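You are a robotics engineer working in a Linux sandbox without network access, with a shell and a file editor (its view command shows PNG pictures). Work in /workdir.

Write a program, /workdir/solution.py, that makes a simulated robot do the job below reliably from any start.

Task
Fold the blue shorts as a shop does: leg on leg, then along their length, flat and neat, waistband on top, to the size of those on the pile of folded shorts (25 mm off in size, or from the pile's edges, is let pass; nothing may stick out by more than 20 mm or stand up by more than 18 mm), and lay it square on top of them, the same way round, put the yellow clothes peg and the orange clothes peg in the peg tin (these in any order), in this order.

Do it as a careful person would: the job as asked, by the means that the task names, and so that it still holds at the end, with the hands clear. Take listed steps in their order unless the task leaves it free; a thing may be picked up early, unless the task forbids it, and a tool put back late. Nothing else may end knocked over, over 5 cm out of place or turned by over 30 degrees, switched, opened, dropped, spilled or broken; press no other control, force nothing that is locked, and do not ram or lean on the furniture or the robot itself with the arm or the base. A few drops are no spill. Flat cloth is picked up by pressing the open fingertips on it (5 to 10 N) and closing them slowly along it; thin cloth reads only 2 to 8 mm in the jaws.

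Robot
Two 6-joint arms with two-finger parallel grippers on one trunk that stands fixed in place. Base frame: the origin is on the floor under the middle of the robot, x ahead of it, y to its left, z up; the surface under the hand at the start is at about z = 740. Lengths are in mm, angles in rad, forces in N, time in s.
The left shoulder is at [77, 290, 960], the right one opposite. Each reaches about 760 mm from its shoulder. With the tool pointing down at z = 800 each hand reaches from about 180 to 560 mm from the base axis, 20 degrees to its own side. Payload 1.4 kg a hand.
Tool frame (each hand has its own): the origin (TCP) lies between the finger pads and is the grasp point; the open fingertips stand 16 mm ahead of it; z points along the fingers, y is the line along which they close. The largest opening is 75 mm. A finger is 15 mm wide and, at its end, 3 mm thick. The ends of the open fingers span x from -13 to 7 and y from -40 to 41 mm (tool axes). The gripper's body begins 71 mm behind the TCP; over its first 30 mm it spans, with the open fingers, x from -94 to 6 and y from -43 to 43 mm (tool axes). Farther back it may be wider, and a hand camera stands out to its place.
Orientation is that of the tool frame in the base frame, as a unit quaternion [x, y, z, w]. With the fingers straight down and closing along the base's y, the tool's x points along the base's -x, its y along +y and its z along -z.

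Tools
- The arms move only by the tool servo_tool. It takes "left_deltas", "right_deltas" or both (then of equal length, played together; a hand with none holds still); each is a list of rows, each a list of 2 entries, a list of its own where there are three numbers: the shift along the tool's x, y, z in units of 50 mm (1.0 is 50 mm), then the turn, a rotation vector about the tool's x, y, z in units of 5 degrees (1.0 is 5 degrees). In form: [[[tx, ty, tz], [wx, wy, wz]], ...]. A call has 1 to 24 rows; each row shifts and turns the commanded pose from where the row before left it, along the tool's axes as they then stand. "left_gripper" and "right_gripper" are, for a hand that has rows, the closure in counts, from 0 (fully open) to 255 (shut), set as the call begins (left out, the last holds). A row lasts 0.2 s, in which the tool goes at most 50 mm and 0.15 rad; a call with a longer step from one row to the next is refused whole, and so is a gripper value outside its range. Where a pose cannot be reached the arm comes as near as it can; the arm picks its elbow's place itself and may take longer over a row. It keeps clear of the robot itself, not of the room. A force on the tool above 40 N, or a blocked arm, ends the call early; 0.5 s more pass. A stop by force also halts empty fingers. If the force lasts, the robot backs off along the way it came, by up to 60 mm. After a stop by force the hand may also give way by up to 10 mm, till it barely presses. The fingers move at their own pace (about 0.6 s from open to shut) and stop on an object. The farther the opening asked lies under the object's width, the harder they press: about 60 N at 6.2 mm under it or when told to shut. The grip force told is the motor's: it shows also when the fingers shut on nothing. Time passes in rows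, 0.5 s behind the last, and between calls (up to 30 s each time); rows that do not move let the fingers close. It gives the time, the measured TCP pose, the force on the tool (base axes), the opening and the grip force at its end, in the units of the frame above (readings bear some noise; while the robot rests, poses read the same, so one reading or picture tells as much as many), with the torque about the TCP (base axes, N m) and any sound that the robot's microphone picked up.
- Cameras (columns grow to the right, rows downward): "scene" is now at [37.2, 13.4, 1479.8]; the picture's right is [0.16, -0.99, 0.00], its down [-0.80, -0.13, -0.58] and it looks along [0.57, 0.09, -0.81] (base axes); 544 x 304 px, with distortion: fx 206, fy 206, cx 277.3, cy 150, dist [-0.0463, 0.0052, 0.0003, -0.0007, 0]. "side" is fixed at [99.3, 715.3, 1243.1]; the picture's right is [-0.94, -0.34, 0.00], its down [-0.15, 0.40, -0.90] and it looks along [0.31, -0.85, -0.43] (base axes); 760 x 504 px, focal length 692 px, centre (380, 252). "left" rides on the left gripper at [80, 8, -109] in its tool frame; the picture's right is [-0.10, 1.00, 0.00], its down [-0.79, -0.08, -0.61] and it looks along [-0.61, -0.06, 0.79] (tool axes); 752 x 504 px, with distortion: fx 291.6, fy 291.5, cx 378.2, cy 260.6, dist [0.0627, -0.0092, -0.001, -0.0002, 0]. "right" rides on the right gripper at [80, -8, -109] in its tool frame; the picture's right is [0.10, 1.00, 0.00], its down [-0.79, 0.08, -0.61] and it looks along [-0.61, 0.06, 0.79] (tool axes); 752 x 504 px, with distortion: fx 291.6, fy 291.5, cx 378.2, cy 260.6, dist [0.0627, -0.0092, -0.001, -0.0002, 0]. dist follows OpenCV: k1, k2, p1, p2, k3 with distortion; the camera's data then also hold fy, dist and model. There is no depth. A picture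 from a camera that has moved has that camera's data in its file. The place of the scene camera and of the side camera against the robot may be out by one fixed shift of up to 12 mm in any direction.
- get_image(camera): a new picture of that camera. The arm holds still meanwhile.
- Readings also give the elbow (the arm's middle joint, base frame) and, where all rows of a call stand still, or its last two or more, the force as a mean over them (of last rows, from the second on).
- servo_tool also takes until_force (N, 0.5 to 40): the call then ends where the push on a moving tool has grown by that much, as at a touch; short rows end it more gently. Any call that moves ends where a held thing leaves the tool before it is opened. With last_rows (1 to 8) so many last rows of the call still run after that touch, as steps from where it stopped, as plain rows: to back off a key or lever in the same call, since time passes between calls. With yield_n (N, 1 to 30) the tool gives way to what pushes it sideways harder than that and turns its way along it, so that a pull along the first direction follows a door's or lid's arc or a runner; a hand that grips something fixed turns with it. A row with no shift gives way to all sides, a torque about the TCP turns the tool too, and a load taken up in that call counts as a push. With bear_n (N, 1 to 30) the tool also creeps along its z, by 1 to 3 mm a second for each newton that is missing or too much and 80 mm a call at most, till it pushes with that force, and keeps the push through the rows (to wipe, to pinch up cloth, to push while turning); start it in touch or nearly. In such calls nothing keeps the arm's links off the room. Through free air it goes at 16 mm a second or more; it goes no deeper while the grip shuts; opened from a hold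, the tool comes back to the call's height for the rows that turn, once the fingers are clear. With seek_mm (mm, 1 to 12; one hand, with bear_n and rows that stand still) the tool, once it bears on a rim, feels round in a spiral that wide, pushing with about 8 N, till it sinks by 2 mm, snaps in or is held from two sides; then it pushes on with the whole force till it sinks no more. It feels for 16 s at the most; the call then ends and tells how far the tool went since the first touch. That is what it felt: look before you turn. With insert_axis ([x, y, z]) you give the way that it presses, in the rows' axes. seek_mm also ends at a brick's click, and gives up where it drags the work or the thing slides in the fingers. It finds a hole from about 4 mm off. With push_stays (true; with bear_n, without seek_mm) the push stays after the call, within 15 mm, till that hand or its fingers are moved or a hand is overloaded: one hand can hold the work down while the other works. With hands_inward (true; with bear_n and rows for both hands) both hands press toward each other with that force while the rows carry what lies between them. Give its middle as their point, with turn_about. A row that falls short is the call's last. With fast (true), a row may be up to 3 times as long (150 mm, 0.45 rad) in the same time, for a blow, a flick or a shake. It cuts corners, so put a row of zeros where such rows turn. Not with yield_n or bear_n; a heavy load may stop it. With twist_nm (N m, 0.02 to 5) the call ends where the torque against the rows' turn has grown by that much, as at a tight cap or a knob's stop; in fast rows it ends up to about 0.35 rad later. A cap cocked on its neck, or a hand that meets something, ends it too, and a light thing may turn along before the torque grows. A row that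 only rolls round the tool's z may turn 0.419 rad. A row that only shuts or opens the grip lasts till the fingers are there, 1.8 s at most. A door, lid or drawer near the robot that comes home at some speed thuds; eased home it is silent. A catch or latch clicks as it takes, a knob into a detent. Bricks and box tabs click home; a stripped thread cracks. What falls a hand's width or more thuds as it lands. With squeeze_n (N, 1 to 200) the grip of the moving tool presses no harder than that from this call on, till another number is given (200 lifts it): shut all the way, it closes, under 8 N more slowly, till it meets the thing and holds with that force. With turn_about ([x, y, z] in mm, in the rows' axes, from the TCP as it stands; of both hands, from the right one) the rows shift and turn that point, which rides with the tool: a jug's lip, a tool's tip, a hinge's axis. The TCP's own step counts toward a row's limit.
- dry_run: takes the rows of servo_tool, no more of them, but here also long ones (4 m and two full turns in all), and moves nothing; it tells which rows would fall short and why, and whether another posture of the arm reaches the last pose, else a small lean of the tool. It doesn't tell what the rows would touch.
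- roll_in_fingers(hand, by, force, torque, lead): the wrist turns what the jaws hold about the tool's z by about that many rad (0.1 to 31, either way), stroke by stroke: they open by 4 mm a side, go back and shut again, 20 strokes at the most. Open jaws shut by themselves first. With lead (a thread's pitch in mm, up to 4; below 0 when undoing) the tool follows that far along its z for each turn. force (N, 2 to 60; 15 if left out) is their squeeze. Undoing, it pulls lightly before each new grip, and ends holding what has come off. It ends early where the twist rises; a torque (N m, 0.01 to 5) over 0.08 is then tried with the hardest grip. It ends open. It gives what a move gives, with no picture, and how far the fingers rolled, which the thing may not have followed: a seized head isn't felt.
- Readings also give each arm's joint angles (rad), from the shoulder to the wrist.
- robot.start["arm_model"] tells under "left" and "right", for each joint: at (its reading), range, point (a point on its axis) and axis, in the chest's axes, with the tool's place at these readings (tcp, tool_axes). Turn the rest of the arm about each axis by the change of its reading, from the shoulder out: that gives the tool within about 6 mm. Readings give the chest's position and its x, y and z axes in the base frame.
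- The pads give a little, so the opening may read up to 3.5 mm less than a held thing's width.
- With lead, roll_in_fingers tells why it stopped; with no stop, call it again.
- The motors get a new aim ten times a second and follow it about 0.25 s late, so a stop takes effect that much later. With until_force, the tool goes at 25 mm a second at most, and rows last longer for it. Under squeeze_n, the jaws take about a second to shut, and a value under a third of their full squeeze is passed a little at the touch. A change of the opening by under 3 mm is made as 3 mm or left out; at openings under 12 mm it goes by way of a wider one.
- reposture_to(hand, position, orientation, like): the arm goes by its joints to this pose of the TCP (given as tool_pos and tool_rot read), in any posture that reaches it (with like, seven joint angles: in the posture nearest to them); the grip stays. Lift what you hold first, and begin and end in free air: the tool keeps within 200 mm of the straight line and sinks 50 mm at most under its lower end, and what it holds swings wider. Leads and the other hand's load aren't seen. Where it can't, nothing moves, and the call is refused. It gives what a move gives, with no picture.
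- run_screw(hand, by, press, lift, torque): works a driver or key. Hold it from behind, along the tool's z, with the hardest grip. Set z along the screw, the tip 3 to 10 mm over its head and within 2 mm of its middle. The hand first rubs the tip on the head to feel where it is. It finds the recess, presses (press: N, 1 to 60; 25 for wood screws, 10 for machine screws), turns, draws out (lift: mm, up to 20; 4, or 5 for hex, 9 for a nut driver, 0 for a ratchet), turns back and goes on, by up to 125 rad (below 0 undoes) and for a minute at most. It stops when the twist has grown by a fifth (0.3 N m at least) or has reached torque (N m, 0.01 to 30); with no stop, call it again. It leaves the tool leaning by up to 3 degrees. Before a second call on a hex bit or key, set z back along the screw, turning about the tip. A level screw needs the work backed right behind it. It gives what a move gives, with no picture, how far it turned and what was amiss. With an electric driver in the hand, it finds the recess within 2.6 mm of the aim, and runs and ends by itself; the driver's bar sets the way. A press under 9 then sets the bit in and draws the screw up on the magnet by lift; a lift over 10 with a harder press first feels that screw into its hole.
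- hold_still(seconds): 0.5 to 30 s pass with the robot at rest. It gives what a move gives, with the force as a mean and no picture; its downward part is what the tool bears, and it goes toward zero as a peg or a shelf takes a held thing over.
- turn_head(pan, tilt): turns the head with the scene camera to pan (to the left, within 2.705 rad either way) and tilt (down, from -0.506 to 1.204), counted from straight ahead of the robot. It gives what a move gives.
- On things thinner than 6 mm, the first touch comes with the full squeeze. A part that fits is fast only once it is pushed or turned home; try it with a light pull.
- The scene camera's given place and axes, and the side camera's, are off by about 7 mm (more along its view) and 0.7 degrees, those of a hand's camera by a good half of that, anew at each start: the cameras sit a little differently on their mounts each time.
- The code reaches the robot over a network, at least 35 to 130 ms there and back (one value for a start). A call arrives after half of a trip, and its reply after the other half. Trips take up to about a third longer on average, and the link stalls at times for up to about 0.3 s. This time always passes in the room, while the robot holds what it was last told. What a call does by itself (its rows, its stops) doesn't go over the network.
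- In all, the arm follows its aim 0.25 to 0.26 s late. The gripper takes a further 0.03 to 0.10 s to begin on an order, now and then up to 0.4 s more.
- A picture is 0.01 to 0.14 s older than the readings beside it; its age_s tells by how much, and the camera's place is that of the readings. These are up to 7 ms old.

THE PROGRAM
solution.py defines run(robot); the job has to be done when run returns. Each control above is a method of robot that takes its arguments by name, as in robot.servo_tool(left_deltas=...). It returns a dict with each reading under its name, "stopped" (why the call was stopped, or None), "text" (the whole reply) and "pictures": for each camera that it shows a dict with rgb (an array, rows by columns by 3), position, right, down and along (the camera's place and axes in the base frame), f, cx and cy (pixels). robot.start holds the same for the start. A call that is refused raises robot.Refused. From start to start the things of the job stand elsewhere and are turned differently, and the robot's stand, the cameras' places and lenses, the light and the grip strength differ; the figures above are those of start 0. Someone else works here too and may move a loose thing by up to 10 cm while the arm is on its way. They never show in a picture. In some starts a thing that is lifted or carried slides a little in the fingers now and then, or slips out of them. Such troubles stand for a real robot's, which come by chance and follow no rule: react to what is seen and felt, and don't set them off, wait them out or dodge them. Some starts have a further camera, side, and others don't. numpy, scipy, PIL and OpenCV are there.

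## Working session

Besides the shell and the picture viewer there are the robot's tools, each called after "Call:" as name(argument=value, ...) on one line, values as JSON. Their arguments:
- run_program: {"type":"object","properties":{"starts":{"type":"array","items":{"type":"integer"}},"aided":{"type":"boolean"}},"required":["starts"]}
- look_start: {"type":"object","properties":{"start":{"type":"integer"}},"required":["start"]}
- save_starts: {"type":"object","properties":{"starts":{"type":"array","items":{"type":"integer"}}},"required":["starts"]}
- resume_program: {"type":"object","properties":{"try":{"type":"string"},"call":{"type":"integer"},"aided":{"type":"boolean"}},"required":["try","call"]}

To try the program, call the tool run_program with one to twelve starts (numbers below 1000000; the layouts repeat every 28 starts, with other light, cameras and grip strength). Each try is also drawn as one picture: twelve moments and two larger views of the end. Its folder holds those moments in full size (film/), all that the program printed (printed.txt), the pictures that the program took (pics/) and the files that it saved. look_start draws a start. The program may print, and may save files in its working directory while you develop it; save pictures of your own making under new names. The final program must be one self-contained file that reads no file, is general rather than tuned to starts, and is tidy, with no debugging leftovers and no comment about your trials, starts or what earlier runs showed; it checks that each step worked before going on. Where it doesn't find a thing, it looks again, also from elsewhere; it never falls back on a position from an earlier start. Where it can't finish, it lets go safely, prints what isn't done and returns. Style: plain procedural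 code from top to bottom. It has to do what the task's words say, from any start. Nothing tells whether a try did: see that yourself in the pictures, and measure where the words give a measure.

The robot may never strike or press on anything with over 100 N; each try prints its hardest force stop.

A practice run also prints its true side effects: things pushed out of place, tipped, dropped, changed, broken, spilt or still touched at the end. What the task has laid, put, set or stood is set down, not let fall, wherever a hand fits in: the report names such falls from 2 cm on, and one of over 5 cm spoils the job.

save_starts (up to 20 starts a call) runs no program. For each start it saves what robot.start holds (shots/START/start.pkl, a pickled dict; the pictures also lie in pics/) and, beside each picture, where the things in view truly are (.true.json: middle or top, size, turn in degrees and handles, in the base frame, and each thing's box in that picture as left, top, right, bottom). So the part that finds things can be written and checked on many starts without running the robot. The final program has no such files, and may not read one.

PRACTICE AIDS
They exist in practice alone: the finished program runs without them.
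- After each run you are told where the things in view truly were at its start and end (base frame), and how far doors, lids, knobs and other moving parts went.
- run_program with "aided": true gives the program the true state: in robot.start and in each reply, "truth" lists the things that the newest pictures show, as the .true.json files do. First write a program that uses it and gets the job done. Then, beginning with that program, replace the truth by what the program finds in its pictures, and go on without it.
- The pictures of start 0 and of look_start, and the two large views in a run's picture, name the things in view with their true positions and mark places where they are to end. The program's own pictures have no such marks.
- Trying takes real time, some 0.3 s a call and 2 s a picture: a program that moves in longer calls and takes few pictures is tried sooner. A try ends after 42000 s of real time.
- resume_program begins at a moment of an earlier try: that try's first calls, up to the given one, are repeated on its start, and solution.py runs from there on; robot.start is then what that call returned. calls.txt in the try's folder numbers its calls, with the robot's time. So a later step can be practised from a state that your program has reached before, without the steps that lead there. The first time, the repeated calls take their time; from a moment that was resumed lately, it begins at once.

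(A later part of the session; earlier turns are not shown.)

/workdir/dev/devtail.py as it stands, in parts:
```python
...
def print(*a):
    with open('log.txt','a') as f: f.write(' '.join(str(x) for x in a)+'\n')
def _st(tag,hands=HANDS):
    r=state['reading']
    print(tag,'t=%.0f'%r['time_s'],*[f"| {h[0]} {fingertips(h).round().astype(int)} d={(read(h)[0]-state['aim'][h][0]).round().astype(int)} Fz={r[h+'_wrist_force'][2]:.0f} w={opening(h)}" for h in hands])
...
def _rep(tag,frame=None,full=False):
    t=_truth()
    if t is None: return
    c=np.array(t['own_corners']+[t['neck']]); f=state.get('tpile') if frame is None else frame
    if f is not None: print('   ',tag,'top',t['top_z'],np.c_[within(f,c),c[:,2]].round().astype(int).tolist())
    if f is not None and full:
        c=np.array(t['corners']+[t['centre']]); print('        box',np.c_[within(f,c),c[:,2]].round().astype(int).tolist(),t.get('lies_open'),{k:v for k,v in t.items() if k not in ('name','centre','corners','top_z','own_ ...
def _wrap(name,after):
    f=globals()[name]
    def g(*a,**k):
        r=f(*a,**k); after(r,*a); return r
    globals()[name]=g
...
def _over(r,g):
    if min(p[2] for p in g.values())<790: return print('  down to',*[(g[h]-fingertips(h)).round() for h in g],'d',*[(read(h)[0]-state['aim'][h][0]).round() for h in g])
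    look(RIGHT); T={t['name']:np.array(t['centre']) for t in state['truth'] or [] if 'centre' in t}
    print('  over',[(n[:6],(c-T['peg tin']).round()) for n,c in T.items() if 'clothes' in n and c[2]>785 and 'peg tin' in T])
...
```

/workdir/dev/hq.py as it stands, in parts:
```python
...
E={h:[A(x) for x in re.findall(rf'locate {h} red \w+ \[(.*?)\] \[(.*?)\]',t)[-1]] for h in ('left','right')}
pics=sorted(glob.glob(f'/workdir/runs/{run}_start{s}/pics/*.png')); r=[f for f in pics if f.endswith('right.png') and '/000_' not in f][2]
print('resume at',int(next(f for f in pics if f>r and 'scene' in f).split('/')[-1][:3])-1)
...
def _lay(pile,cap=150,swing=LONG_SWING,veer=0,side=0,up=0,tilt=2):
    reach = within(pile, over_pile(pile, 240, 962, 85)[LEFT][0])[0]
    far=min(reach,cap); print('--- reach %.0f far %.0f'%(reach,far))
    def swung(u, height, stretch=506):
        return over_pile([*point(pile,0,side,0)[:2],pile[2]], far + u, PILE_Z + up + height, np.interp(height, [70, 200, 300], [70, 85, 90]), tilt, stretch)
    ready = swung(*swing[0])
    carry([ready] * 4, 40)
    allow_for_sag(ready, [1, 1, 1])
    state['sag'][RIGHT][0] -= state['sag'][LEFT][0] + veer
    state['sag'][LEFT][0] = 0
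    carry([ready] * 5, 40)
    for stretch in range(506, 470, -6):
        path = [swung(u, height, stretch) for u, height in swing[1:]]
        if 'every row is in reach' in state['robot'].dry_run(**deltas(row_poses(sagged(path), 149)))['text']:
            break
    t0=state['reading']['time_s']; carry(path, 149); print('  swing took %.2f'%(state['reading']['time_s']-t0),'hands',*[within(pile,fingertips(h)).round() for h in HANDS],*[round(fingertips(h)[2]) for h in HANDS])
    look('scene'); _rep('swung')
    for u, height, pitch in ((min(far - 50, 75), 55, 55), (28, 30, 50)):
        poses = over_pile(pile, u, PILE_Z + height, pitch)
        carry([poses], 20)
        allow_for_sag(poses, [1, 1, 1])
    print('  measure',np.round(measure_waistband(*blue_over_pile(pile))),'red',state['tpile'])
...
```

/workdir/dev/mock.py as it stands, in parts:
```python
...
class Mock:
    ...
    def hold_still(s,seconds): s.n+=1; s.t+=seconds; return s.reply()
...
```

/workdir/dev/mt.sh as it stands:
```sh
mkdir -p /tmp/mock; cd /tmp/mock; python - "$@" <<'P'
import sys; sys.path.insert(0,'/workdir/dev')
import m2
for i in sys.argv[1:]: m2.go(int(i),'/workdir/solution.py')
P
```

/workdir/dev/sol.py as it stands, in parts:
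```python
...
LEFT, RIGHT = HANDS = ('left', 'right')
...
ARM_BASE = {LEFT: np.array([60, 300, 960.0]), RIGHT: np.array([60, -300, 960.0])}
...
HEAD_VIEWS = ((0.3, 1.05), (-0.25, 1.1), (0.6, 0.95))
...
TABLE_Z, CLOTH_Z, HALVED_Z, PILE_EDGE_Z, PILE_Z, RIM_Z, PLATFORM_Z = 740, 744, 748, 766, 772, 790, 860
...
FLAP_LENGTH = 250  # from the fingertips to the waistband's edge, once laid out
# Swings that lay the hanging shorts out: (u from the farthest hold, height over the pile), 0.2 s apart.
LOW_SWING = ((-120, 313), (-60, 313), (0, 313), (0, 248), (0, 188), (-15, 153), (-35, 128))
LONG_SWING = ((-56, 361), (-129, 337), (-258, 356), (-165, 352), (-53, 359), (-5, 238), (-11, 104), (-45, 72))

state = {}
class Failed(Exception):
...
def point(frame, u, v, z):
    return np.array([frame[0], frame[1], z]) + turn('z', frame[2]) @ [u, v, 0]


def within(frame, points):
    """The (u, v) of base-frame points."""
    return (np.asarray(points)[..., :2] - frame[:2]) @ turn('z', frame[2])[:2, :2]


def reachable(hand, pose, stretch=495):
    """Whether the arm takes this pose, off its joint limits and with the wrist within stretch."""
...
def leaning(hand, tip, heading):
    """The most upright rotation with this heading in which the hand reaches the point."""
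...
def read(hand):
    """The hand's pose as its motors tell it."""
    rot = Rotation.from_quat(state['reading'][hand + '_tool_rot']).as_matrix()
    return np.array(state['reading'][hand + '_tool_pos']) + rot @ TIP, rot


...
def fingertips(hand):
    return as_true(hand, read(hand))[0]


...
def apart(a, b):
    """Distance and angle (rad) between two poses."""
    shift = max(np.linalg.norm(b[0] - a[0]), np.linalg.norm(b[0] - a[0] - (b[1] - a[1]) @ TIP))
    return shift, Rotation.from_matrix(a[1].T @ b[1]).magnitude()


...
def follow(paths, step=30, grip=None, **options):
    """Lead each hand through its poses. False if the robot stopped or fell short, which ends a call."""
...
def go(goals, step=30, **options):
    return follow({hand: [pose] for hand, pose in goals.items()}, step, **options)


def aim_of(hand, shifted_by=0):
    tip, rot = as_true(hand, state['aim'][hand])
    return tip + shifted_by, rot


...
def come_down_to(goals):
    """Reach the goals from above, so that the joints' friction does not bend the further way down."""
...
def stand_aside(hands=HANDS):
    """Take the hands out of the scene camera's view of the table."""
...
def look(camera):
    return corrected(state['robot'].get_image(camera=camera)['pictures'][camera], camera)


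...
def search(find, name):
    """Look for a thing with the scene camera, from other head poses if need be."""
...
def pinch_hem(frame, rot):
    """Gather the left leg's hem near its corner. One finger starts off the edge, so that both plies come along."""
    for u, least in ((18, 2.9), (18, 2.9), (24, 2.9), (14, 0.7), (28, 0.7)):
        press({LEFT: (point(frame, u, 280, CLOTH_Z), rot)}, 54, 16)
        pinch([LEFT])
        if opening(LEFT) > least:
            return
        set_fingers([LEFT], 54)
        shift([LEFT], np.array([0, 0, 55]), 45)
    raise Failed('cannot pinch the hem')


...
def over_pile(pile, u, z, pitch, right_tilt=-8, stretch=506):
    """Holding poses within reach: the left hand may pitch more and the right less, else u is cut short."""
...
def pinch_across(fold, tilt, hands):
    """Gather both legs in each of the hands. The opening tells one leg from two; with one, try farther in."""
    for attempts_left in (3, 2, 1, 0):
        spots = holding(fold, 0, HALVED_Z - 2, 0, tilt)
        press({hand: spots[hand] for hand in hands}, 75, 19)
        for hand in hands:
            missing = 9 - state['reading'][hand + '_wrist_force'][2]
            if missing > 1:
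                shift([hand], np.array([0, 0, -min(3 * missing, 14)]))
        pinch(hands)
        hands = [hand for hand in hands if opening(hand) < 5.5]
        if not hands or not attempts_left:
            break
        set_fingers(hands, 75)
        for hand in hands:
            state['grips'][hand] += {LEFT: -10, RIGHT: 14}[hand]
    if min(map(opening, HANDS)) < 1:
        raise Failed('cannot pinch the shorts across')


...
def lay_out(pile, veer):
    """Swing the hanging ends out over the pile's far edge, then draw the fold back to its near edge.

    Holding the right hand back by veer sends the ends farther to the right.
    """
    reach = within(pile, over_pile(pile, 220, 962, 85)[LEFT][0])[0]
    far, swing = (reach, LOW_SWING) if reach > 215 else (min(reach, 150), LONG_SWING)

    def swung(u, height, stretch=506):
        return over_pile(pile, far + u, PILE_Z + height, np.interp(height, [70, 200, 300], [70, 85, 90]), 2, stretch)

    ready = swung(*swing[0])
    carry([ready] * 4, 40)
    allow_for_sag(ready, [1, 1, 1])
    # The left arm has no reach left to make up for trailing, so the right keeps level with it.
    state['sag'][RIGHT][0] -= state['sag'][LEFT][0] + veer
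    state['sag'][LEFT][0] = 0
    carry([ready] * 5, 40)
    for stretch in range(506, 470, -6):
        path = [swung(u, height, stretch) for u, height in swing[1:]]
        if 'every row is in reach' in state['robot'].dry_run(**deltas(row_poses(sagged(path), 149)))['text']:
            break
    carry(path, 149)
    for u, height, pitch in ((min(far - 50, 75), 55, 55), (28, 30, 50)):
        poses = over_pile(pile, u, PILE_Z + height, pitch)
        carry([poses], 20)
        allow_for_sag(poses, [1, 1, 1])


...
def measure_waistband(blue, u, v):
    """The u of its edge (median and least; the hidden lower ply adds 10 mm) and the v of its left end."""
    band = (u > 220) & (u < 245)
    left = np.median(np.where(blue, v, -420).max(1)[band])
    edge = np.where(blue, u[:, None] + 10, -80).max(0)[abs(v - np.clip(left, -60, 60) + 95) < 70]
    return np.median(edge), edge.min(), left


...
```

```bash
cd /workdir/runs; grep -v "box\|^sag\|dry" $(ls -d 0*_start691 | tail -1)/log.txt | cut -c1-200
```

```text
===== {} 
--- reach 228 far 150
  swing took 2.00 hands [111. -30.] [ 113. -231.] 873 861
    swung top 891.0 [[261, -282, 741], [241, -264, 741], [312, -160, 761], [317, -156, 743], [312, 24, 763]]
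    REP top 824.0 [[219, -314, 771], [211, -302, 766], [274, -178, 793], [290, -176, 776], [274, 6, 793]]
  measure [280. 276.   8.] red [496.6 -70.2  -2. ]
===== {'cap': 195} 
--- reach 224 far 195
  swing took 2.10 hands [155. -33.] [ 152. -236.] 839 841
    swung top 856.0 [[323, -297, 746], [302, -271, 741], [363, -165, 756], [377, -161, 745], [361, 19, 755]]
    REP top 815.0 [[213, -319, 775], [202, -304, 770], [264, -185, 792], [283, -182, 778], [272, -1, 793]]
  measure [276. 274.   3.] red [496.6 -70.2  -2. ]
===== {'cap': 220} LOW
--- reach 228 far 220
  swing took 1.90 hands [189. -31.] [ 188. -236.] 899 918
    swung top 924.0 [[252, -268, 764], [220, -256, 773], [292, -147, 785], [299, -127, 768], [229, 29, 766]]
    REP top 826.0 [[216, -294, 776], [205, -276, 774], [263, -163, 795], [280, -149, 775], [239, 25, 775]]
  measure [263. 248.  18.] red [496.6 -70.2  -2. ]
===== {'cap': 195, 'up': 25} 
--- reach 228 far 195
  swing took 2.10 hands [156. -30.] [ 152. -236.] 866 869
    swung top 883.0 [[309, -298, 743], [270, -265, 741], [352, -166, 756], [365, -160, 745], [348, 18, 755]]
    REP top 815.0 [[217, -317, 775], [207, -303, 770], [268, -186, 793], [289, -183, 776], [275, -2, 793]]
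  measure [280. 278.   2.] red [496.6 -70.2  -2. ]
===== {'cap': 195, 'side': -20} 
--- reach 228 far 195
  swing took 2.60 hands [162. -50.] [ 155. -256.] 846 850
    swung top 862.0 [[321, -313, 743], [300, -285, 741], [371, -185, 756], [389, -175, 746], [366, -1, 757]]
    REP top 815.0 [[221, -317, 771], [209, -303, 769], [273, -188, 790], [294, -183, 773], [280, -4, 793]]
  measure [282. 280.   2.] red [492.6 -69.2  -2. ]
end t=154
```

```bash
cd /workdir/dev; cat > fe.py <<'E'
import re,glob,numpy as np,sol as S
P={}
for d in sorted(glob.glob('/workdir/runs/0[2-5]*_start*')):
    try: P[int(d.split('start')[1])%28]=np.array(re.findall(r'^pile .* true \[(.*?)\]',open(d+'/log.txt').read(),re.M)[0].split(),float)
    except Exception: pass
S.state.update({'hand error':{h:(np.zeros(3),np.eye(3)) for h in S.HANDS},'grips':dict(left=-22,right=-245),'sag':{'left':np.array([0,0,25.]),'right':np.array([0,0,12.])}})
def ok(pile,far,swing):
    out=''
    for u,h in swing:
        p=S.over_pile(pile,far+u,S.PILE_Z+h,np.interp(h,[70,200,300],[70,85,90]),2)
        du=S.within(pile,p['left'][0])[0]-far-u; pr=np.degrees(np.arccos(-p['right'][1][2,2]))
        out+='%s'%('.' if du>-1 and S.reachable('right',p['right'],506) and pr>np.interp(h,[70,200,300],[70,85,90])-3 else 'L' if du<=-1 else 'R' if not S.reachable('right',p['right'],506) else 'r')
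    return out
for L,pile in sorted(P.items(),key=lambda k:k[1][0]):
    S.state['sag']={'left':np.zeros(3),'right':np.zeros(3)}
    reach=S.within(pile,S.over_pile(pile,400,962,85)['left'][0])[0]
    S.state['sag']={'left':np.array([0,0,25.]),'right':np.array([0,0,12.])}
    print('L%-2d'%L,pile.round(),'reach %.0f'%reach,*[f'LONG{f} '+ok(pile,min(f,reach),S.LONG_SWING) for f in (175,220)],*[f'LOW{f} '+ok(pile,min(f,reach),S.LOW_SWING) for f in (220,265)])
E
python fe.py
```

```text
L8  [ 346. -119.   -1.] reach 360 LONG175 ..R..... LONG220 ........ LOW220 ....... LOW265 .......
L15 [ 370. -114.    0.] reach 340 LONG175 ........ LONG220 ........ LOW220 ....... LOW265 .......
L23 [372. -84.   3.] reach 368 LONG175 ........ LONG220 ........ LOW220 ....... LOW265 .......
L4  [ 374. -117.   -2.] reach 328 LONG175 ........ LONG220 ........ LOW220 ....... LOW265 .......
L0  [405. -89.   1.] reach 324 LONG175 ........ LONG220 ........ LOW220 ....... LOW265 .......
L22 [ 406. -118.    2.] reach 308 LONG175 ........ LONG220 ........ LOW220 ....... LOW265 .......
L13 [415. -80.   4.] reach 332 LONG175 ........ LONG220 ........ LOW220 ....... LOW265 .......
L27 [ 432. -120.    0.] reach 276 LONG175 ........ LONG220 ........ LOW220 ....... LOW265 ..L....
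L2  [437. -26.   5.] reach 340 LONG175 ........ LONG220 ........ LOW220 ....... LOW265 .......
L12 [ 451. -142.    3.] reach 248 LONG175 ........ LONG220 ........ LOW220 ..L.... LOW265 ..LLL..
L7  [ 462. -109.    5.] reach 268 LONG175 ........ LONG220 ........ LOW220 ....... LOW265 ..LL...
L1  [463.  -2.  -1.] reach 308 LONG175 ........ LONG220 ........ LOW220 ....... LOW265 .......
L5  [463. -71.   6.] reach 292 LONG175 ........ LONG220 ........ LOW220 ....... LOW265 .......
L21 [ 467. -114.    2.] reach 248 LONG175 ........ LONG220 ........ LOW220 ....... LOW265 ..LL...
L9  [470. -95.   2.] reach 260 LONG175 ........ LONG220 ........ LOW220 ....... LOW265 ..LLL..
L18 [474. -96.   3.] reach 256 LONG175 ........ LONG220 ........ LOW220 ....... LOW265 ..LL...
L6  [ 475. -124.    3.] reach 236 LONG175 ........ LONG220 ........ LOW220 ..L.... LOW265 ..LL...
L17 [ 475. -128.    3.] reach 232 LONG175 ........ LONG220 ........ LOW220 ..L.... LOW265 ..LL...
L26 [ 478. -161.   -1.] reach 196 LONG175 ........ LONG220 .....L.. LOW220 ..LL... LOW265 ..LL...
L25 [480. -26.   4.] reach 292 LONG175 ........ LONG220 ........ LOW220 ....... LOW265 .......
L3  [ 493. -106.    3.] reach 232 LONG175 ........ LONG220 ........ LOW220 ..L.... LOW265 ..LLL..
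L24 [495.  23.   4.] reach 296 LONG175 ........ LONG220 ........ LOW220 ....... LOW265 .......
L19 [497. -70.  -2.] reach 236 LONG175 ........ LONG220 ........ LOW220 ..L.... LOW265 ..LL...
L14 [508.  -6.  -3.] reach 256 LONG175 ........ LONG220 ........ LOW220 ....... LOW265 ..LL...
L11 [ 528. -173.   -3.] reach 132 LONG175 .....L.. LONG220 .....L.. LOW220 ..LL... LOW265 ..LL...
L10 [ 536. -154.    3.] reach 148 LONG175 .....L.. LONG220 .....L.. LOW220 ..LL... LOW265 ..LL...
L20 [537. -64.  -5.] reach 196 LONG175 ........ LONG220 .....L.. LOW220 ..LL... LOW265 ..LL...
L16 [538. -98.  -3.] reach 180 LONG175 ........ LONG220 .....L.. LOW220 ..LLL.. LOW265 ..LLL..
```

```bash
cd /workdir/dev; sed -i 's/over_pile(pile, 240, 962, 85)/over_pile(pile, 300, 962, 85)/' hq.py; python hq.py 054 676 "[dict(cap=180),dict(cap=215),dict(cap=220,swing=LOW_SWING),dict(cap=265,swing=LOW_SWING)]"
```

```text
resume at 88
```

Call:
resume_program(try="054_start676", call=88, aided=true)

```text
start 676: the program ran to its end; ended at 160 s after 37 calls; force stops 0; side effects: line shorts is still touched; picture: runs/056_start676/film.png
truly, at the start (base frame, mm): blue shorts middle [453.0, 210.0, 743.0], its own corners (two of the hem, then the upper outer ends) [[215.0, -107.0, 746.0], [215.0, 527.0, 746.0], [695.0, 408.0, 747.0], [694.0, 15.0, 750.0]], the middle of its top edge [695.0, 210.0, 743.0], 100% lying open; yellow clothes peg middle [272.0, -158.0, 748.0], turned 1.0 degrees; peg tin top [261.0, -343.0, 744.0], turned -100.0 degrees; orange clothes peg middle [240.0, -222.0, 748.0], turned -7.0 degrees; peg tin middle [261.0, -343.0, 765.0], turned -100.0 degrees; folded red shorts middle [507.0, -280.0, 764.0], turned -92.0 degrees; folded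 beige shorts middle [501.0, -274.0, 748.0], turned -94.0 degrees; red stopper middle [343.0, -495.0, 785.0], turned -90.0 degrees; green stopper middle [395.0, -495.0, 785.0], turned -90.0 degrees; mustard lid middle [456.0, -495.0, 774.0], turned -90.0 degrees; cruet post middle [515.0, -495.0, 806.0], turned -90.0 degrees
truly, at the end (base frame, mm): blue shorts middle [480.0, -258.0, 781.0], its own corners (two of the hem, then the upper outer ends) [[552.0, -435.0, 787.0], [543.0, -430.0, 773.0], [620.0, -328.0, 791.0], [634.0, -310.0, 780.0]], the middle of its top edge [635.0, -138.0, 794.0], 32% lying open; yellow clothes peg middle [272.0, -158.0, 748.0], turned 1.0 degrees; peg tin top [261.0, -343.0, 744.0], turned -100.0 degrees; orange clothes peg middle [240.0, -222.0, 748.0], turned -7.0 degrees; green stopper middle [395.0, -495.0, 785.0], turned -90.0 degrees; peg tin middle [261.0, -343.0, 765.0], turned -100.0 degrees; mustard lid middle [456.0, -495.0, 774.0], turned -90.0 degrees; folded red shorts middle [507.0, -280.0, 764.0], turned -92.0 degrees; folded beige shorts middle [501.0, -274.0, 748.0], turned -94.0 degrees; cruet post middle [515.0, -495.0, 806.0], turned -90.0 degrees; gallery plate middle [475.0, -632.0, 748.0], turned -90.0 degrees
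```

```bash
cd /workdir/runs; grep -v "box\|^sag" $(ls -d 0*_start676 | tail -1)/log.txt | cut -c1-200
```

```text
===== {'cap': 180} 
--- reach 300 far 180
   dry every row is in reach
  swing took 2.40 hands [139. -33.] [ 140. -250.] 850 855
    swung top 802.0 [[189, -311, 787], [180, -307, 773], [254, -202, 790], [267, -184, 779], [263, -12, 793]]
    REP top 801.0 [[189, -311, 787], [180, -307, 773], [254, -201, 791], [267, -184, 780], [261, -13, 797]]
  measure [266. 264.   0.] red [ 373.6 -117.2   -2. ]
===== {'cap': 215} 
--- reach 300 far 215
   dry every row is in reach
  swing took 2.10 hands [169. -32.] [ 168. -241.] 828 844
    swung top 801.0 [[189, -311, 787], [180, -307, 773], [254, -202, 791], [267, -184, 780], [263, -12, 793]]
    REP top 801.0 [[189, -311, 787], [180, -307, 773], [254, -202, 791], [267, -184, 780], [263, -12, 794]]
  measure [266. 264.   0.] red [ 373.6 -117.2   -2. ]
===== {'cap': 220} LOW
--- reach 300 far 220
   dry every row is in reach
  swing took 1.90 hands [186. -34.] [ 192. -245.] 923 916
    swung top 801.0 [[189, -311, 787], [180, -307, 773], [254, -202, 791], [267, -184, 780], [263, -12, 793]]
    REP top 801.0 [[189, -311, 787], [180, -307, 773], [254, -202, 791], [267, -184, 780], [262, -12, 794]]
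  measure [266. 264.   0.] red [ 373.6 -117.2   -2. ]
===== {'cap': 265} LOW
--- reach 300 far 265
   dry every row is in reach
  swing took 1.90 hands [231. -31.] [ 237. -246.] 902 916
    swung top 801.0 [[189, -311, 787], [180, -307, 773], [254, -202, 791], [267, -184, 780], [263, -12, 793]]
    REP top 801.0 [[189, -311, 787], [180, -307, 773], [254, -202, 791], [267, -184, 780], [262, -12, 794]]
  measure [266. 264.   0.] red [ 373.6 -117.2   -2. ]
end t=160
```

```bash
cd /workdir/dev; python - <<'E'
t=open('hq.py').read()
a=t.index("pics=sorted"); b=t.index("h=f'''")
t=t[:a]+"C=open(f'/workdir/runs/{run}_start{s}/calls.txt').read().split('\\n'); k=next(i for i,l in enumerate(C) if 'dry_run' in l); k=max(i for i in range(k) if 'get_image' in C[i]); print('resume at',C[k-1])\n"+t[b:]
open('hq.py','w').write(t)
E
python hq.py 054 691 "[]"; python hq.py 054 676 "[dict(cap=180),dict(cap=215),dict(cap=220,swing=LOW_SWING),dict(cap=265,swing=LOW_SWING)]"
```

```text
resume at 70 85.8 s servo_tool
resume at 74 92.9 s servo_tool
```

Call:
resume_program(try="054_start676", call=74, aided=true)

```text
start 676: the program ran to its end; ended at 139 s after 37 calls; force stops 0; side effects: line shorts is still touched; picture: runs/057_start676/film.png
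truly, at the start (base frame, mm): blue shorts middle [453.0, 210.0, 743.0], its own corners (two of the hem, then the upper outer ends) [[215.0, -107.0, 746.0], [215.0, 527.0, 746.0], [695.0, 408.0, 747.0], [694.0, 15.0, 750.0]], the middle of its top edge [695.0, 210.0, 743.0], 100% lying open; yellow clothes peg middle [272.0, -158.0, 748.0], turned 1.0 degrees; peg tin top [261.0, -343.0, 744.0], turned -100.0 degrees; orange clothes peg middle [240.0, -222.0, 748.0], turned -7.0 degrees; peg tin middle [261.0, -343.0, 765.0], turned -100.0 degrees; folded red shorts middle [507.0, -280.0, 764.0], turned -92.0 degrees; folded beige shorts middle [501.0, -274.0, 748.0], turned -94.0 degrees; red stopper middle [343.0, -495.0, 785.0], turned -90.0 degrees; green stopper middle [395.0, -495.0, 785.0], turned -90.0 degrees; mustard lid middle [456.0, -495.0, 774.0], turned -90.0 degrees; cruet post middle [515.0, -495.0, 806.0], turned -90.0 degrees
truly, at the end (base frame, mm): blue shorts middle [499.0, -253.0, 784.0], its own corners (two of the hem, then the upper outer ends) [[573.0, -430.0, 779.0], [560.0, -429.0, 774.0], [635.0, -324.0, 782.0], [656.0, -299.0, 773.0]], the middle of its top edge [650.0, -133.0, 795.0], 31% lying open; yellow clothes peg middle [272.0, -158.0, 748.0], turned 1.0 degrees; peg tin top [261.0, -343.0, 744.0], turned -100.0 degrees; orange clothes peg middle [240.0, -222.0, 748.0], turned -7.0 degrees; green stopper middle [395.0, -495.0, 785.0], turned -90.0 degrees; peg tin middle [261.0, -343.0, 765.0], turned -100.0 degrees; mustard lid middle [456.0, -495.0, 774.0], turned -90.0 degrees; folded red shorts middle [500.0, -279.0, 764.0], turned -92.0 degrees; folded beige shorts middle [500.0, -274.0, 748.0], turned -94.0 degrees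; cruet post middle [515.0, -495.0, 806.0], turned -90.0 degrees; gallery plate middle [475.0, -632.0, 748.0], turned -90.0 degrees
```

```bash
cd /workdir/runs; grep -v "box\|^sag" $(ls -d 0*_start676 | tail -1)/log.txt | cut -c1-200
```

```text
===== {'cap': 180} 
--- reach 300 far 180
   dry every row is in reach
  swing took 2.30 hands [148. -37.] [ 143. -245.] 863 840
    swung top 880.0 [[299, -295, 743], [281, -285, 741], [356, -186, 750], [362, -168, 743], [354, 2, 752]]
    REP top 821.0 [[203, -311, 784], [194, -308, 776], [265, -199, 788], [282, -184, 779], [277, -11, 795]]
  measure [280. 278.   0.] red [ 373.6 -117.2   -2. ]
===== {'cap': 215} 
--- reach 300 far 215
   dry every row is in reach
  swing took 2.10 hands [184. -32.] [ 174. -243.] 850 852
    swung top 871.0 [[309, -309, 747], [297, -303, 741], [386, -200, 759], [396, -183, 746], [395, -11, 755]]
    REP top 819.0 [[209, -311, 782], [202, -307, 776], [272, -198, 787], [290, -182, 776], [281, -9, 794]]
  measure [280. 276.   4.] red [ 366.6 -116.2   -2. ]
===== {'cap': 220} LOW
--- reach 300 far 220
   dry every row is in reach
  swing took 1.90 hands [196. -35.] [ 194. -245.] 939 928
    swung top 953.0 [[244, -285, 754], [213, -285, 768], [325, -177, 745], [315, -156, 741], [302, 13, 755]]
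    REP top 823.0 [[218, -297, 781], [205, -294, 774], [275, -196, 786], [293, -172, 773], [283, -5, 793]]
  measure [282. 278.  10.] red [ 366.6 -116.2   -2. ]
===== {'cap': 265} LOW
--- reach 300 far 265
   dry every row is in reach
  swing took 1.90 hands [243. -34.] [ 240. -245.] 914 922
    swung top 933.0 [[285, -296, 741], [256, -292, 741], [350, -193, 743], [357, -164, 742], [340, -2, 749]]
    REP top 820.0 [[217, -306, 780], [204, -306, 774], [275, -198, 782], [296, -173, 773], [284, -7, 795]]
  measure [284. 280.  10.] red [ 366.6 -116.2   -2. ]
end t=138
```

```bash
cd /workdir/dev; cat > hpat.py <<'E'
"""hpat.py run start spots: resume at the end, pat the packet at (hand,u,v) spots"""
import sys,re,glob
run,s=sys.argv[1:3]; t=open(f'/workdir/runs/{run}_start{s}/log.txt').read(); A=lambda x:list(map(float,x.split()))
err=A(re.search(r'scene err \[(.*?)\]',t).group(1)); pile=A(re.search(r'^pile \[(.*?)\]',t,re.M).group(1))
E={h:[A(x) for x in re.findall(rf'locate {h} red \w+ \[(.*?)\] \[(.*?)\]',t)[-1]] for h in ('left','right')}
print('resume at',open(f'/workdir/runs/{run}_start{s}/calls.txt').read().split('\n')[-3:])
h=f'''
def _run(robot):
    state.update({{'robot': robot, 'reading': robot.hold_still(seconds=0.5), 'head': HEAD_VIEWS[0],
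                  'camera error': dict(scene=np.array({err}),left=np.zeros(3),right=np.zeros(3)),
                  'hand error': {{h: (np.array(e[0]), Rotation.from_rotvec(e[1],degrees=True).as_matrix()) for h,e in {E}.items()}}}})
    state['aim'] = {{hand: read(hand) for hand in HANDS}}; pile=np.array({pile}); look('scene'); _rep('start',full=True)
    last=None
    for hand,u,v in {sys.argv[3]}:
        if last and last!=hand:
            e=dict(state['hand error']); stand_aside([last]); state['hand error']=e
        last=hand
        p=point(pile,u,v,PILE_Z+10); r=leaning(hand,p+[0,0,70],np.degrees(np.arctan2(*(p-ARM_BASE[hand])[1::-1])))
        go({{hand:(p+[0,0,75],r)}},100,grip=20); come_down_to({{hand:p+[0,0,45]}})
        go({{hand: aim_of(hand, [0, 0, p[2] - 20 - fingertips(hand)[2]])}}, 15); _st('pat %d %d'%(u,v),[hand]); print('    at',within(pile,fingertips(hand)).round(),'lean %.0f'%np.degrees(np.arccos(-r[2,2])))
        follow({{hand: [(fingertips(hand) + [0, 0, up], r) for up in (0, 75)]}}, 20)
        look('scene'); _rep('after')
    stand_aside(); look('scene'); _rep('end',full=True)
'''
open('/workdir/solution.py','w').write(open('sol.py').read()+open('devtail.py').read()+h)
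E
python hpat.py 054 686 "[('left',22,-25),('left',70,-22),('left',130,-22),('left',22,-90),('left',200,-22),('left',255,-22),('right',22,-240),('right',22,-170)]"
```

```text
resume at ['88 120.2 s servo_tool', '89 120.3 s get_image', '']
```

Call:
resume_program(try="054_start686", call=88, aided=true)

```text
start 686: the program ran to its end; ended at 198 s after 67 calls; force stops 0; side effects: none; picture: runs/058_start686/film.png
truly, at the start (base frame, mm): blue shorts middle [503.0, 310.0, 743.0], its own corners (two of the hem, then the upper outer ends) [[265.0, -7.0, 746.0], [265.0, 627.0, 746.0], [745.0, 508.0, 747.0], [744.0, 115.0, 750.0]], the middle of its top edge [745.0, 310.0, 743.0], 100% lying open; yellow clothes peg middle [344.0, -61.0, 748.0], turned 2.0 degrees; peg tin top [363.0, -247.0, 744.0], turned -93.0 degrees; orange clothes peg middle [351.0, -130.0, 748.0], turned 9.0 degrees; peg tin middle [363.0, -247.0, 765.0], turned -93.0 degrees; red stopper middle [393.0, -395.0, 785.0], turned -90.0 degrees; green stopper middle [445.0, -395.0, 785.0], turned -90.0 degrees; folded red shorts middle [638.0, -171.0, 764.0], turned -93.0 degrees; folded beige shorts middle [633.0, -165.0, 748.0], turned -95.0 degrees; mustard lid middle [506.0, -395.0, 774.0], turned -90.0 degrees; cruet post middle [565.0, -395.0, 806.0], turned -90.0 degrees
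truly, at the end (base frame, mm): blue shorts middle [613.0, -147.0, 782.0], its own corners (two of the hem, then the upper outer ends) [[679.0, -321.0, 793.0], [671.0, -312.0, 773.0], [751.0, -217.0, 792.0], [769.0, -205.0, 780.0]], the middle of its top edge [766.0, -29.0, 788.0], 30% lying open; yellow clothes peg middle [344.0, -61.0, 748.0], turned 2.0 degrees; peg tin top [363.0, -247.0, 744.0], turned -93.0 degrees; orange clothes peg middle [351.0, -130.0, 748.0], turned 9.0 degrees; mustard pot middle [385.0, -505.0, 762.0], turned -90.0 degrees; blue liner middle [385.0, -585.0, 767.0], turned -90.0 degrees; red stopper middle [393.0, -395.0, 785.0], turned -90.0 degrees; green stopper middle [445.0, -395.0, 785.0], turned -90.0 degrees; mustard lid middle [506.0, -395.0, 774.0], turned -90.0 degrees; peg tin middle [363.0, -247.0, 765.0], turned -93.0 degrees; gallery plate middle [525.0, -532.0, 748.0], turned -90.0 degrees; cruet post middle [565.0, -395.0, 806.0], turned -90.0 degrees; cruet base middle [500.0, -740.0, 768.0], turned -90.0 degrees
```

```bash
cd /workdir/runs; grep -v "^sag\|down to\|over" $(ls -d 0*_start686 | tail -1)/log.txt | cut -c1-200
```

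```text
pat 22 -25 t=127 | l [542 -38 792] d=[ 19 -12  39] Fz=6 w=18.6
    at [ 36. -33.] lean 30
    after top 810.0 [[188, -306, 793], [179, -297, 773], [252, -204, 789], [271, -188, 780], [268, -16, 796]]
pat 70 -22 t=135 | l [583 -33 788] d=[16  1 27] Fz=2 w=18.6
    at [ 77. -26.] lean 40
    after top 808.0 [[188, -306, 793], [179, -297, 773], [253, -204, 788], [271, -188, 780], [268, -16, 796]]
pat 130 -22 t=143 | l [642 -34 789] d=[19  2 31] Fz=2 w=18.6
    at [136. -25.] lean 50
    after top 808.0 [[188, -306, 793], [179, -297, 773], [253, -205, 787], [272, -188, 780], [268, -16, 795]]
   ?? [[57.71, 0.08], [2.85, 0.01]] []
pat 22 -90 t=153 | l [ 539 -104  788] d=[ 26 -10  50] Fz=7 w=18.6
    at [  37. -100.] lean 40
    after top 812.0 [[188, -306, 793], [179, -297, 773], [253, -205, 786], [272, -188, 780], [268, -16, 795]]
pat 200 -22 t=166 | l [720 -42 782] d=[16 -4 31] Fz=4 w=18.6
    at [214. -29.] lean 60
Move cut short: out of reach
   !! ['left hand out of reach, approached as far as the arm can: row 1 (row 1: the arm is stretched; short by 15.0 mm and 0.0 rad)'] [[24.44, 0.06], [3.36, 0.01]]
    after top 812.0 [[188, -306, 793], [179, -297, 773], [254, -207, 782], [272, -188, 779], [265, -15, 788]]
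Move cut short: out of reach
   !! ['left hand out of reach, approached as far as the arm can: row 1 (row 1: the arm is stretched; short by 47.0 mm and 0.017 rad)'] [[0.0, 0.0], [3.36, 0.01]]
Move cut short: out of reach
   !! ['left hand out of reach, approached as far as the arm can: row 1 (row 1: the arm is stretched; short by 8.0 mm and 0.0 rad)'] [[11.56, 0.0], [3.49, 0.01]]
Move cut short: out of reach
   !! ['left hand out of reach, approached as far as the arm can: row 1 (row 1: the arm is stretched; short by 10.0 mm and 0.0 rad)'] [[23.1, 0.0], [3.49, 0.01]]
Move cut short: out of reach
   !! ['left hand out of reach, approached as far as the arm can: row 1 (row 1: the arm is stretched; short by 9.0 mm and 0.0 rad)'] [[34.7, 0.01], [3.53, 0.01]]
Move cut short: out of reach
   !! ['left hand out of reach, approached as far as the arm can: row 1 (row 1: the arm is stretched; short by 9.0 mm and 0.0 rad)'] [[46.33, 0.01], [3.53, 0.01]]
pat 255 -22 t=172 | l [723 -43 788] d=[-22  -3 -15] Fz=4 w=18.6
    at [217. -29.] lean 60
   ?? [[75.45, 0.04], [3.56, 0.01]] []
    after top 811.0 [[188, -306, 793], [179, -297, 773], [255, -199, 791], [272, -187, 780], [260, -12, 793]]
   REPOSTURE left [27.8  0.1]
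pat 22 -240 t=186 | r [ 519 -244  788] d=[ 6  7 43] Fz=13 w=19.0
    at [  24. -240.] lean 5
    after top 811.0 [[188, -306, 793], [179, -297, 773], [254, -198, 792], [272, -185, 780], [259, -9, 788]]
pat 22 -170 t=194 | r [ 535 -170  792] d=[10  7 32] Fz=8 w=18.4
    at [  35. -166.] lean 10
    after top 811.0 [[188, -306, 793], [179, -297, 773], [254, -198, 792], [272, -185, 780], [259, -9, 788]]
    end top 811.0 [[188, -306, 793], [179, -297, 773], [254, -198, 792], [272, -185, 780], [259, -9, 788]]
        box [[188, -306, 793], [260, -2, 780], [5, -15, 799], [-15, -263, 785], [113, -135, 782]] 0.3 {}
end t=198
```

```bash
cd /workdir/dev; cat > tz.py <<'E'
import sys,re,glob,ast,numpy as np,sol as S
A=lambda x:np.array(x.split(),float)
rows=[]
for run in sys.argv[1:]:
  for d in sorted(glob.glob(f'/workdir/runs/{run}_start*')):
    s=int(d.split('start')[1])
    try: t=open(d+'/log.txt').read(); r=re.findall(r'REP top (\S+) (\[.*\])\n +box (\[\[.*?\]\])',t); rel=re.findall(r'^release.*',t,re.M)[-1]
    except Exception: continue
    pile=A(re.findall(r'^pile \[(.*?)\]',t,re.M)[0]); i=t.rindex('Laid out'); near=re.findall(r'^sag.*',t[:i],re.M)[-1]
    P=lambda l:[A(x) for x in re.findall(r'\| . \[(.*?)\]',l)]; W=[float(x) for x in re.findall(r'w=([\d.]+)',near)]
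    N,Rl=P(near),P(rel); box=np.array(ast.literal_eval(r[-1][2])); own=np.array(ast.literal_eval(r[-1][1]))
    rows.append((float(r[-1][0]),run,s,'L%-2d w %4.1f %4.1f | u near %3d %3d rel %3d %3d | z rel %d %d | sep %d | box near-left %s near-right %s | hem z %d %d neck z %d n=%d'%(s%28,*W,*[S.within(pile,p)[0] for p in N+Rl],Rl[0][2],Rl[1][2],Rl[0][1]-Rl[1][1],box[2],box[3],own[0,2],own[1,2],own[4,2],len(r)-1)))
for r in sorted(rows): print('%d %s %d %s'%r)
E
python tz.py 034 046 052 054
```

```text
797 034 614 L26 w  5.2  5.9 | u near  29  29 rel  14   8 | z rel 792 787 | sep 216 | box near-left [ 12  -8 783] near-right [  -6 -284  794] | hem z 780 770 neck z 795 n=1
797 054 679 L7  w  7.0  8.8 | u near  25  23 rel  12   3 | z rel 790 789 | sep 213 | box near-left [264  -2 786] near-right [  0  -2 784] | hem z 775 773 neck z 794 n=1
798 034 576 L16 w  8.1  7.8 | u near  32  29 rel   4  22 | z rel 804 786 | sep 220 | box near-left [ 14 -11 782] near-right [  -8 -280  779] | hem z 765 773 neck z 788 n=1
798 052 651 L7  w  5.6  4.8 | u near  27  30 rel   8  -1 | z rel 798 791 | sep 212 | box near-left [277  -7 787] near-right [  7  -5 788] | hem z 773 773 neck z 797 n=1
799 034 572 L12 w  7.3  5.3 | u near  31  31 rel  14  12 | z rel 793 794 | sep 220 | box near-left [276 -10 791] near-right [ 21  -9 790] | hem z 776 773 neck z 798 n=1
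799 034 599 L11 w  6.4  6.4 | u near  38  38 rel  13  15 | z rel 799 789 | sep 217 | box near-left [ 23 -18 774] near-right [   6 -298  774] | hem z 763 747 neck z 784 n=1
799 046 637 L21 w  5.5  5.9 | u near  25  31 rel   4   2 | z rel 794 794 | sep 214 | box near-left [276 -12 784] near-right [ -2  -9 781] | hem z 781 774 neck z 794 n=1
799 052 649 L5  w  6.2  7.4 | u near  25  28 rel  12  -3 | z rel 799 790 | sep 217 | box near-left [284   0 787] near-right [ 14  10 779] | hem z 781 774 neck z 796 n=1
800 034 566 L6  w  6.7  6.3 | u near  27  28 rel  21   7 | z rel 798 788 | sep 221 | box near-left [268   8 786] near-right [  2  -4 781] | hem z 779 772 neck z 794 n=1
800 046 642 L26 w  5.9  7.3 | u near  29  30 rel   4   9 | z rel 789 793 | sep 218 | box near-left [  2 -10 781] near-right [ -11 -285  775] | hem z 787 775 neck z 799 n=1
800 052 647 L3  w  6.8  7.2 | u near  25  31 rel  13   9 | z rel 795 794 | sep 218 | box near-left [274  -9 788] near-right [ 10   0 783] | hem z 784 772 neck z 796 n=1
800 054 683 L11 w  6.1  5.7 | u near  35  27 rel   5   9 | z rel 786 786 | sep 205 | box near-left [ 12  -2 782] near-right [   5 -288  777] | hem z 779 774 neck z 794 n=1
800 054 688 L16 w  7.0  7.0 | u near  27  37 rel  22   7 | z rel 797 799 | sep 211 | box near-left [ 18   5 782] near-right [  -5 -259  776] | hem z 784 773 neck z 784 n=1
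801 052 658 L14 w  6.2  5.1 | u near  24  36 rel  25   0 | z rel 798 789 | sep 210 | box near-left [  7  -4 787] near-right [  -9 -272  790] | hem z 774 774 neck z 793 n=1
801 054 672 L0  w  6.8  4.6 | u near  24  26 rel  15   6 | z rel 800 784 | sep 208 | box near-left [269  -3 784] near-right [ 13   1 793] | hem z 772 775 neck z 794 n=1
802 034 586 L26 w  7.0  4.5 | u near  30  31 rel  18   7 | z rel 792 788 | sep 223 | box near-left [ 15  -4 788] near-right [   3 -287  777] | hem z 778 765 neck z 788 n=1
802 052 644 L0  w  6.0  6.4 | u near  27  31 rel  17  -2 | z rel 794 791 | sep 214 | box near-left [267   7 783] near-right [ 14  -3 787] | hem z 777 782 neck z 793 n=1
802 052 665 L21 w  7.7  5.4 | u near  24  30 rel  13   5 | z rel 801 794 | sep 210 | box near-left [268  -7 780] near-right [  6 -11 794] | hem z 782 773 neck z 780 n=1
802 052 667 L23 w  4.1  6.3 | u near  12  28 rel  -5   7 | z rel 794 792 | sep 218 | box near-left [287 -25 786] near-right [-13 -17 794] | hem z 778 774 neck z 791 n=1
802 054 674 L2  w  8.0  6.7 | u near  25  26 rel  14   5 | z rel 793 793 | sep 209 | box near-left [265   4 792] near-right [  3   0 784] | hem z 790 773 neck z 792 n=1
802 054 676 L4  w  8.4  8.8 | u near  25  25 rel  14   5 | z rel 794 786 | sep 213 | box near-left [  1  -2 785] near-right [ -17 -279  779] | hem z 787 773 neck z 793 n=1
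803 034 561 L1  w  5.9  5.2 | u near  28  31 rel  14  11 | z rel 796 791 | sep 217 | box near-left [253  -3 793] near-right [ -5 -18 782] | hem z 783 773 neck z 793 n=1
803 034 571 L11 w  5.0  7.0 | u near  38  35 rel  15   4 | z rel 799 780 | sep 217 | box near-left [ 19 -10 793] near-right [ -10 -275  785] | hem z 779 773 neck z 794 n=1
803 046 625 L9  w  7.0  8.3 | u near  25  31 rel  12  15 | z rel 803 796 | sep 215 | box near-left [272 -18 785] near-right [ -2  -6 801] | hem z 791 773 neck z 790 n=1
803 046 626 L10 w  6.1  5.4 | u near  28  27 rel   5   6 | z rel 787 799 | sep 210 | box near-left [266  -3 783] near-right [ -4  -9 781] | hem z 769 774 neck z 793 n=1
803 046 627 L11 w  7.5  6.2 | u near  36  33 rel  15  10 | z rel 799 788 | sep 214 | box near-left [  9  -9 787] near-right [  -5 -284  781] | hem z 784 768 neck z 795 n=1
803 052 648 L4  w  5.9  7.2 | u near   9  30 rel  -6   9 | z rel 789 791 | sep 223 | box near-left [277 -27 788] near-right [-25 -26 788] | hem z 783 774 neck z 794 n=1
803 054 695 L23 w  6.8  7.0 | u near  22  25 rel  18  -1 | z rel 790 785 | sep 219 | box near-left [267   5 786] near-right [ 12   0 781] | hem z 785 773 neck z 791 n=1
804 034 569 L9  w  7.0  5.2 | u near  34  28 rel  20   6 | z rel 802 792 | sep 214 | box near-left [239   8 792] near-right [-13 -29 788] | hem z 779 773 neck z 792 n=1
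804 034 581 L21 w  5.0  6.7 | u near  38  32 rel  -3  26 | z rel 798 792 | sep 218 | box near-left [317 -37 769] near-right [ 39 -27 784] | hem z 770 746 neck z 776 n=3
804 046 620 L4  w  6.1  5.1 | u near  12  30 rel   2   0 | z rel 794 791 | sep 220 | box near-left [278 -16 787] near-right [-19 -11 797] | hem z 774 775 neck z 795 n=1
804 046 632 L16 w  6.1  6.1 | u near  25  34 rel  13   0 | z rel 793 796 | sep 214 | box near-left [  5  -1 783] near-right [   3 -274  770] | hem z 774 773 neck z 783 n=1
804 052 660 L16 w  7.0  8.1 | u near  26  36 rel  23   1 | z rel 803 799 | sep 212 | box near-left [ 19   6 795] near-right [ -12 -252  776] | hem z 776 775 neck z 784 n=1
805 046 624 L8  w  6.7  8.7 | u near  28  31 rel  11  16 | z rel 796 789 | sep 214 | box near-left [  4  -7 786] near-right [ -11 -284  776] | hem z 783 773 neck z 794 n=1
805 046 629 L13 w  7.0  6.2 | u near  24  32 rel  16   7 | z rel 798 789 | sep 210 | box near-left [271  -5 780] near-right [  9   1 793] | hem z 779 773 neck z 780 n=1
806 034 570 L10 w  6.9  5.1 | u near  30  36 rel   9  16 | z rel 796 791 | sep 220 | box near-left [273  -8 783] near-right [ 10 -14 778] | hem z 774 773 neck z 792 n=1
806 052 654 L10 w  7.0  5.9 | u near  32  29 rel   8   4 | z rel 788 796 | sep 203 | box near-left [274 -15 785] near-right [  6   7 786] | hem z 774 774 neck z 798 n=1
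807 052 671 L27 w  9.9  6.1 | u near  28  33 rel  14   3 | z rel 799 790 | sep 212 | box near-left [  2  -8 795] near-right [ -16 -271  778] | hem z 777 773 neck z 796 n=1
808 034 598 L10 w  7.4  5.1 | u near  30  34 rel  23   0 | z rel 802 784 | sep 223 | box near-left [263  14 787] near-right [ 18 -29 785] | hem z 773 773 neck z 796 n=1
808 046 616 L0  w  8.7  7.5 | u near  26  31 rel  22   5 | z rel 800 787 | sep 206 | box near-left [264   6 780] near-right [  3  -8 796] | hem z 781 774 neck z 789 n=1
808 046 618 L2  w  7.9  6.6 | u near  23  31 rel  14   7 | z rel 796 791 | sep 209 | box near-left [272  -7 783] near-right [ -1  -6 786] | hem z 773 773 neck z 796 n=1
808 054 682 L10 w  5.9  5.1 | u near  36  38 rel  33   6 | z rel 803 791 | sep 211 | box near-left [270   6 784] near-right [ 20   0 801] | hem z 774 773 neck z 784 n=1
808 054 693 L21 w  7.6  6.8 | u near  23  27 rel  12   9 | z rel 793 792 | sep 210 | box near-left [270  -8 784] near-right [ 16  -8 802] | hem z 775 773 neck z 794 n=1
809 054 686 L14 w  7.6  7.6 | u near  29  29 rel  11   6 | z rel 794 792 | sep 204 | box near-left [ 15  -1 793] near-right [ -17 -260  786] | hem z 793 773 neck z 797 n=1
810 054 681 L9  w  7.0  7.2 | u near  27  26 rel  29  18 | z rel 793 795 | sep 214 | box near-left [246   9 779] near-right [  9  -1 798] | hem z 771 773 neck z 779 n=3
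813 052 663 L19 w  7.6  5.6 | u near  24  32 rel  38  10 | z rel 799 794 | sep 206 | box near-left [ 10   0 796] near-right [  -7 -258  782] | hem z 779 773 neck z 784 n=2
817 046 635 L19 w  5.9  5.0 | u near  23  33 rel  36  13 | z rel 797 791 | sep 211 | box near-left [ 15  -3 801] near-right [  -9 -261  785] | hem z 770 774 neck z 782 n=1
819 054 691 L19 w  7.3  5.1 | u near  27  28 rel  36   8 | z rel 794 781 | sep 207 | box near-left [ 17   5 796] near-right [   1 -262  776] | hem z 773 773 neck z 768 n=2
```

```bash
cd /workdir/dev; cp sol.py sol_054.py; python - <<'E'
t=open('sol.py').read()
def sub(a,b):
    global t
    assert t.count(a)==1,(t.count(a),a)
    t=t.replace(a,b)
sub('''# Swings that lay the hanging shorts out: (u from the farthest hold, height over the pile), 0.2 s apart.
LOW_SWING = ((-120, 313), (-60, 313), (0, 313), (0, 248), (0, 188), (-15, 153), (-35, 128))
LONG_SWING = (''','''# The swing that lays the hanging shorts out: (u from the farthest hold, height over the pile), 0.2 s apart.
SWING = (''')
sub('''    reach = within(pile, over_pile(pile, 220, 962, 85)[LEFT][0])[0]
    far, swing = (reach, LOW_SWING) if reach > 215 else (min(reach, 150), LONG_SWING)
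''','''    far = within(pile, over_pile(pile, max(165, 545 - pile[0]), 962, 85)[LEFT][0])[0]
''')
sub("swung(*swing[0])","swung(*SWING[0])")
sub("in swing[1:]]","in SWING[1:]]")
sub("rot)}, 54, 16)","rot)}, 54, 12)")
sub("for hand in hands}, 75, 19)","for hand in hands}, 75, 13)")
sub("min(3 * missing, 14)","min(3 * missing, 18)")
sub('''    band = (u > 220) & (u < 245)
    left = np.median(np.where(blue, v, -420).max(1)[band])
''','''    left = np.percentile(np.where(blue, v, -420).max(1)[(u > 205) & (u < 245)], 70)
''')
open('sol.py','w').write(t)
E
cat > pattail.py <<'E'

def pegs_in_order(): return ()
_wrap('set_fingers',lambda r,h,w:state.update(rel={k:fingertips(k) for k in HANDS},relerr=dict(state['hand error'])) if w==22 else None)
_wrap('find_pile',lambda r,p:r is not None and state.setdefault('pile',r[0]))
def _pats(r):
    pile=state['pile']; state['hand error'].update({LEFT:state['relerr'][LEFT]}); u,v=within(pile,state['rel'][LEFT])
    for k,(du,dv) in enumerate(((-8,12),(-8,-35),(22,14))):
        p=point(pile,u+du,v+dv,PILE_Z+18); rot=leaning(LEFT,p+[0,0,70],np.degrees(np.arctan2(*(p-ARM_BASE[LEFT])[1::-1])))
        if not k: go({LEFT:(p+[-40,40,90],rot)},100,grip=8)
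        go({LEFT:(p+[0,0,55],rot)}); come_down_to({LEFT:p+[0,0,28]})
        go({LEFT: aim_of(LEFT, [0, 0, p[2] - 38 - fingertips(LEFT)[2]])}, 15); _st('pat',[LEFT]); print('    at',within(pile,fingertips(LEFT)).round(),'lean %.0f'%np.degrees(np.arccos(-rot[2,2])))
        follow({LEFT: [(fingertips(LEFT) + [0, 0, up], rot) for up in (0, 70)]}, 20)
        look('scene'); _rep('PAT',full=True)
    stand_aside()
_wrap('fold_onto_pile',_pats)
E
sed -i 's/min(p\[2\] for p in g.values())<790/RIGHT not in g or min(p[2] for p in g.values())<790/' devtail.py
cat sol.py devtail.py pattail.py > ../solution.py; awk 'length>120' sol.py; bash mt.sh 8 10 15 2>&1 | tail; tail -12 /tmp/mock/log.txt | cut -c1-200
```

```text
    return fold_onto_pile()
  File "/workdir/solution.py", line 994, in g
    r=f(*a,**k); after(r,*a); return r
                 ~~~~~^^^^^^
  File "/workdir/solution.py", line 1040, in _pats
    pile=state['pile']; state['hand error'].update({LEFT:state['relerr'][LEFT]}); u,v=within(pile,state['rel'][LEFT])
         ~~~~~^^^^^^^^
KeyError: 'pile'

15 t 94 calls 90 pics 18 {'post': (102, 71, 'c'), 'stand': (67, 83, 'c')} ['Traceback (most recent call last):\n  File "/workdir/solution.py", line 1032, in run\n    try: _run(_Dry(robot)); _st(\'end\',[])\n         ~~~~^^^^^^^^^^^^^\n  File "/workdir/solution.py", line 964, in run\n    carry_out(\'the blue shorts folded square on the pile\', fold_shorts)\n    ~~~~~~~~~^^^^^^^^^^^^^^^^^^^^^^^^^^^^^^^^^^^^^^^^^^^^^^^^^^^^^^^^^^\n  File "/workdir/solution.py", line 952, in carry_out\n    print(\'Done:\' if step(*arguments) else \'Not done:\', name)\n                     ~~~~^^^^^^^^^^^^\n  File "/workdir/solution.py", line 947, in fold_shorts\n    return fold_onto_pile()\n  File "/workdir/solution.py", line 994, in g\n    r=f(*a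,**k); after(r,*a); return r\n                 ~~~~~^^^^^^\n  File "/workdir/solution.py", line 1040, in _pats\n    pile=state[\'pile\']; state[\'hand error\'].update({LEFT:state[\'relerr\'][LEFT]}); u,v=within(pile,state[\'rel\'][LEFT])\n         ~~~~~^^^^^^^^\nKeyError: \'pile\'\n']
pick yellow [316.2 -93.2 -11. ] None t=28 | r [ 328 -100  744] d=[0 0 8] Fz=-0 w=7.0
pick yellow [316.2 -93.2 -11. ] None t=39 | r [ 328 -100  744] d=[0 0 8] Fz=-0 w=7.0
pick yellow [316.2 -93.2 -11. ] None t=49 | r [ 328 -100  744] d=[0 0 8] Fz=-0 w=7.0
pick yellow [316.2 -93.2 -11. ] None t=59 | r [ 328 -100  744] d=[0 0 8] Fz=-0 w=7.0
Not done: the yellow peg in the tin
pick orange [ 325.7 -155.     7.5] None t=69 | r [ 333 -162  744] d=[0 0 8] Fz=-0 w=7.0
pick orange [ 325.7 -155.     7.5] None t=78 | r [ 333 -162  744] d=[0 0 8] Fz=-0 w=7.0
pick orange [ 325.7 -155.     7.5] None t=88 | r [ 333 -162  744] d=[0 0 8] Fz=-0 w=7.0
pick orange [ 325.7 -155.     7.5] None t=98 | r [ 333 -162  744] d=[0 0 8] Fz=-0 w=7.0
pick orange [ 325.7 -155.     7.5] None t=107 | r [ 333 -162  744] d=[0 0 8] Fz=-0 w=7.0
Not done: the orange peg in the tin
end t=111
```

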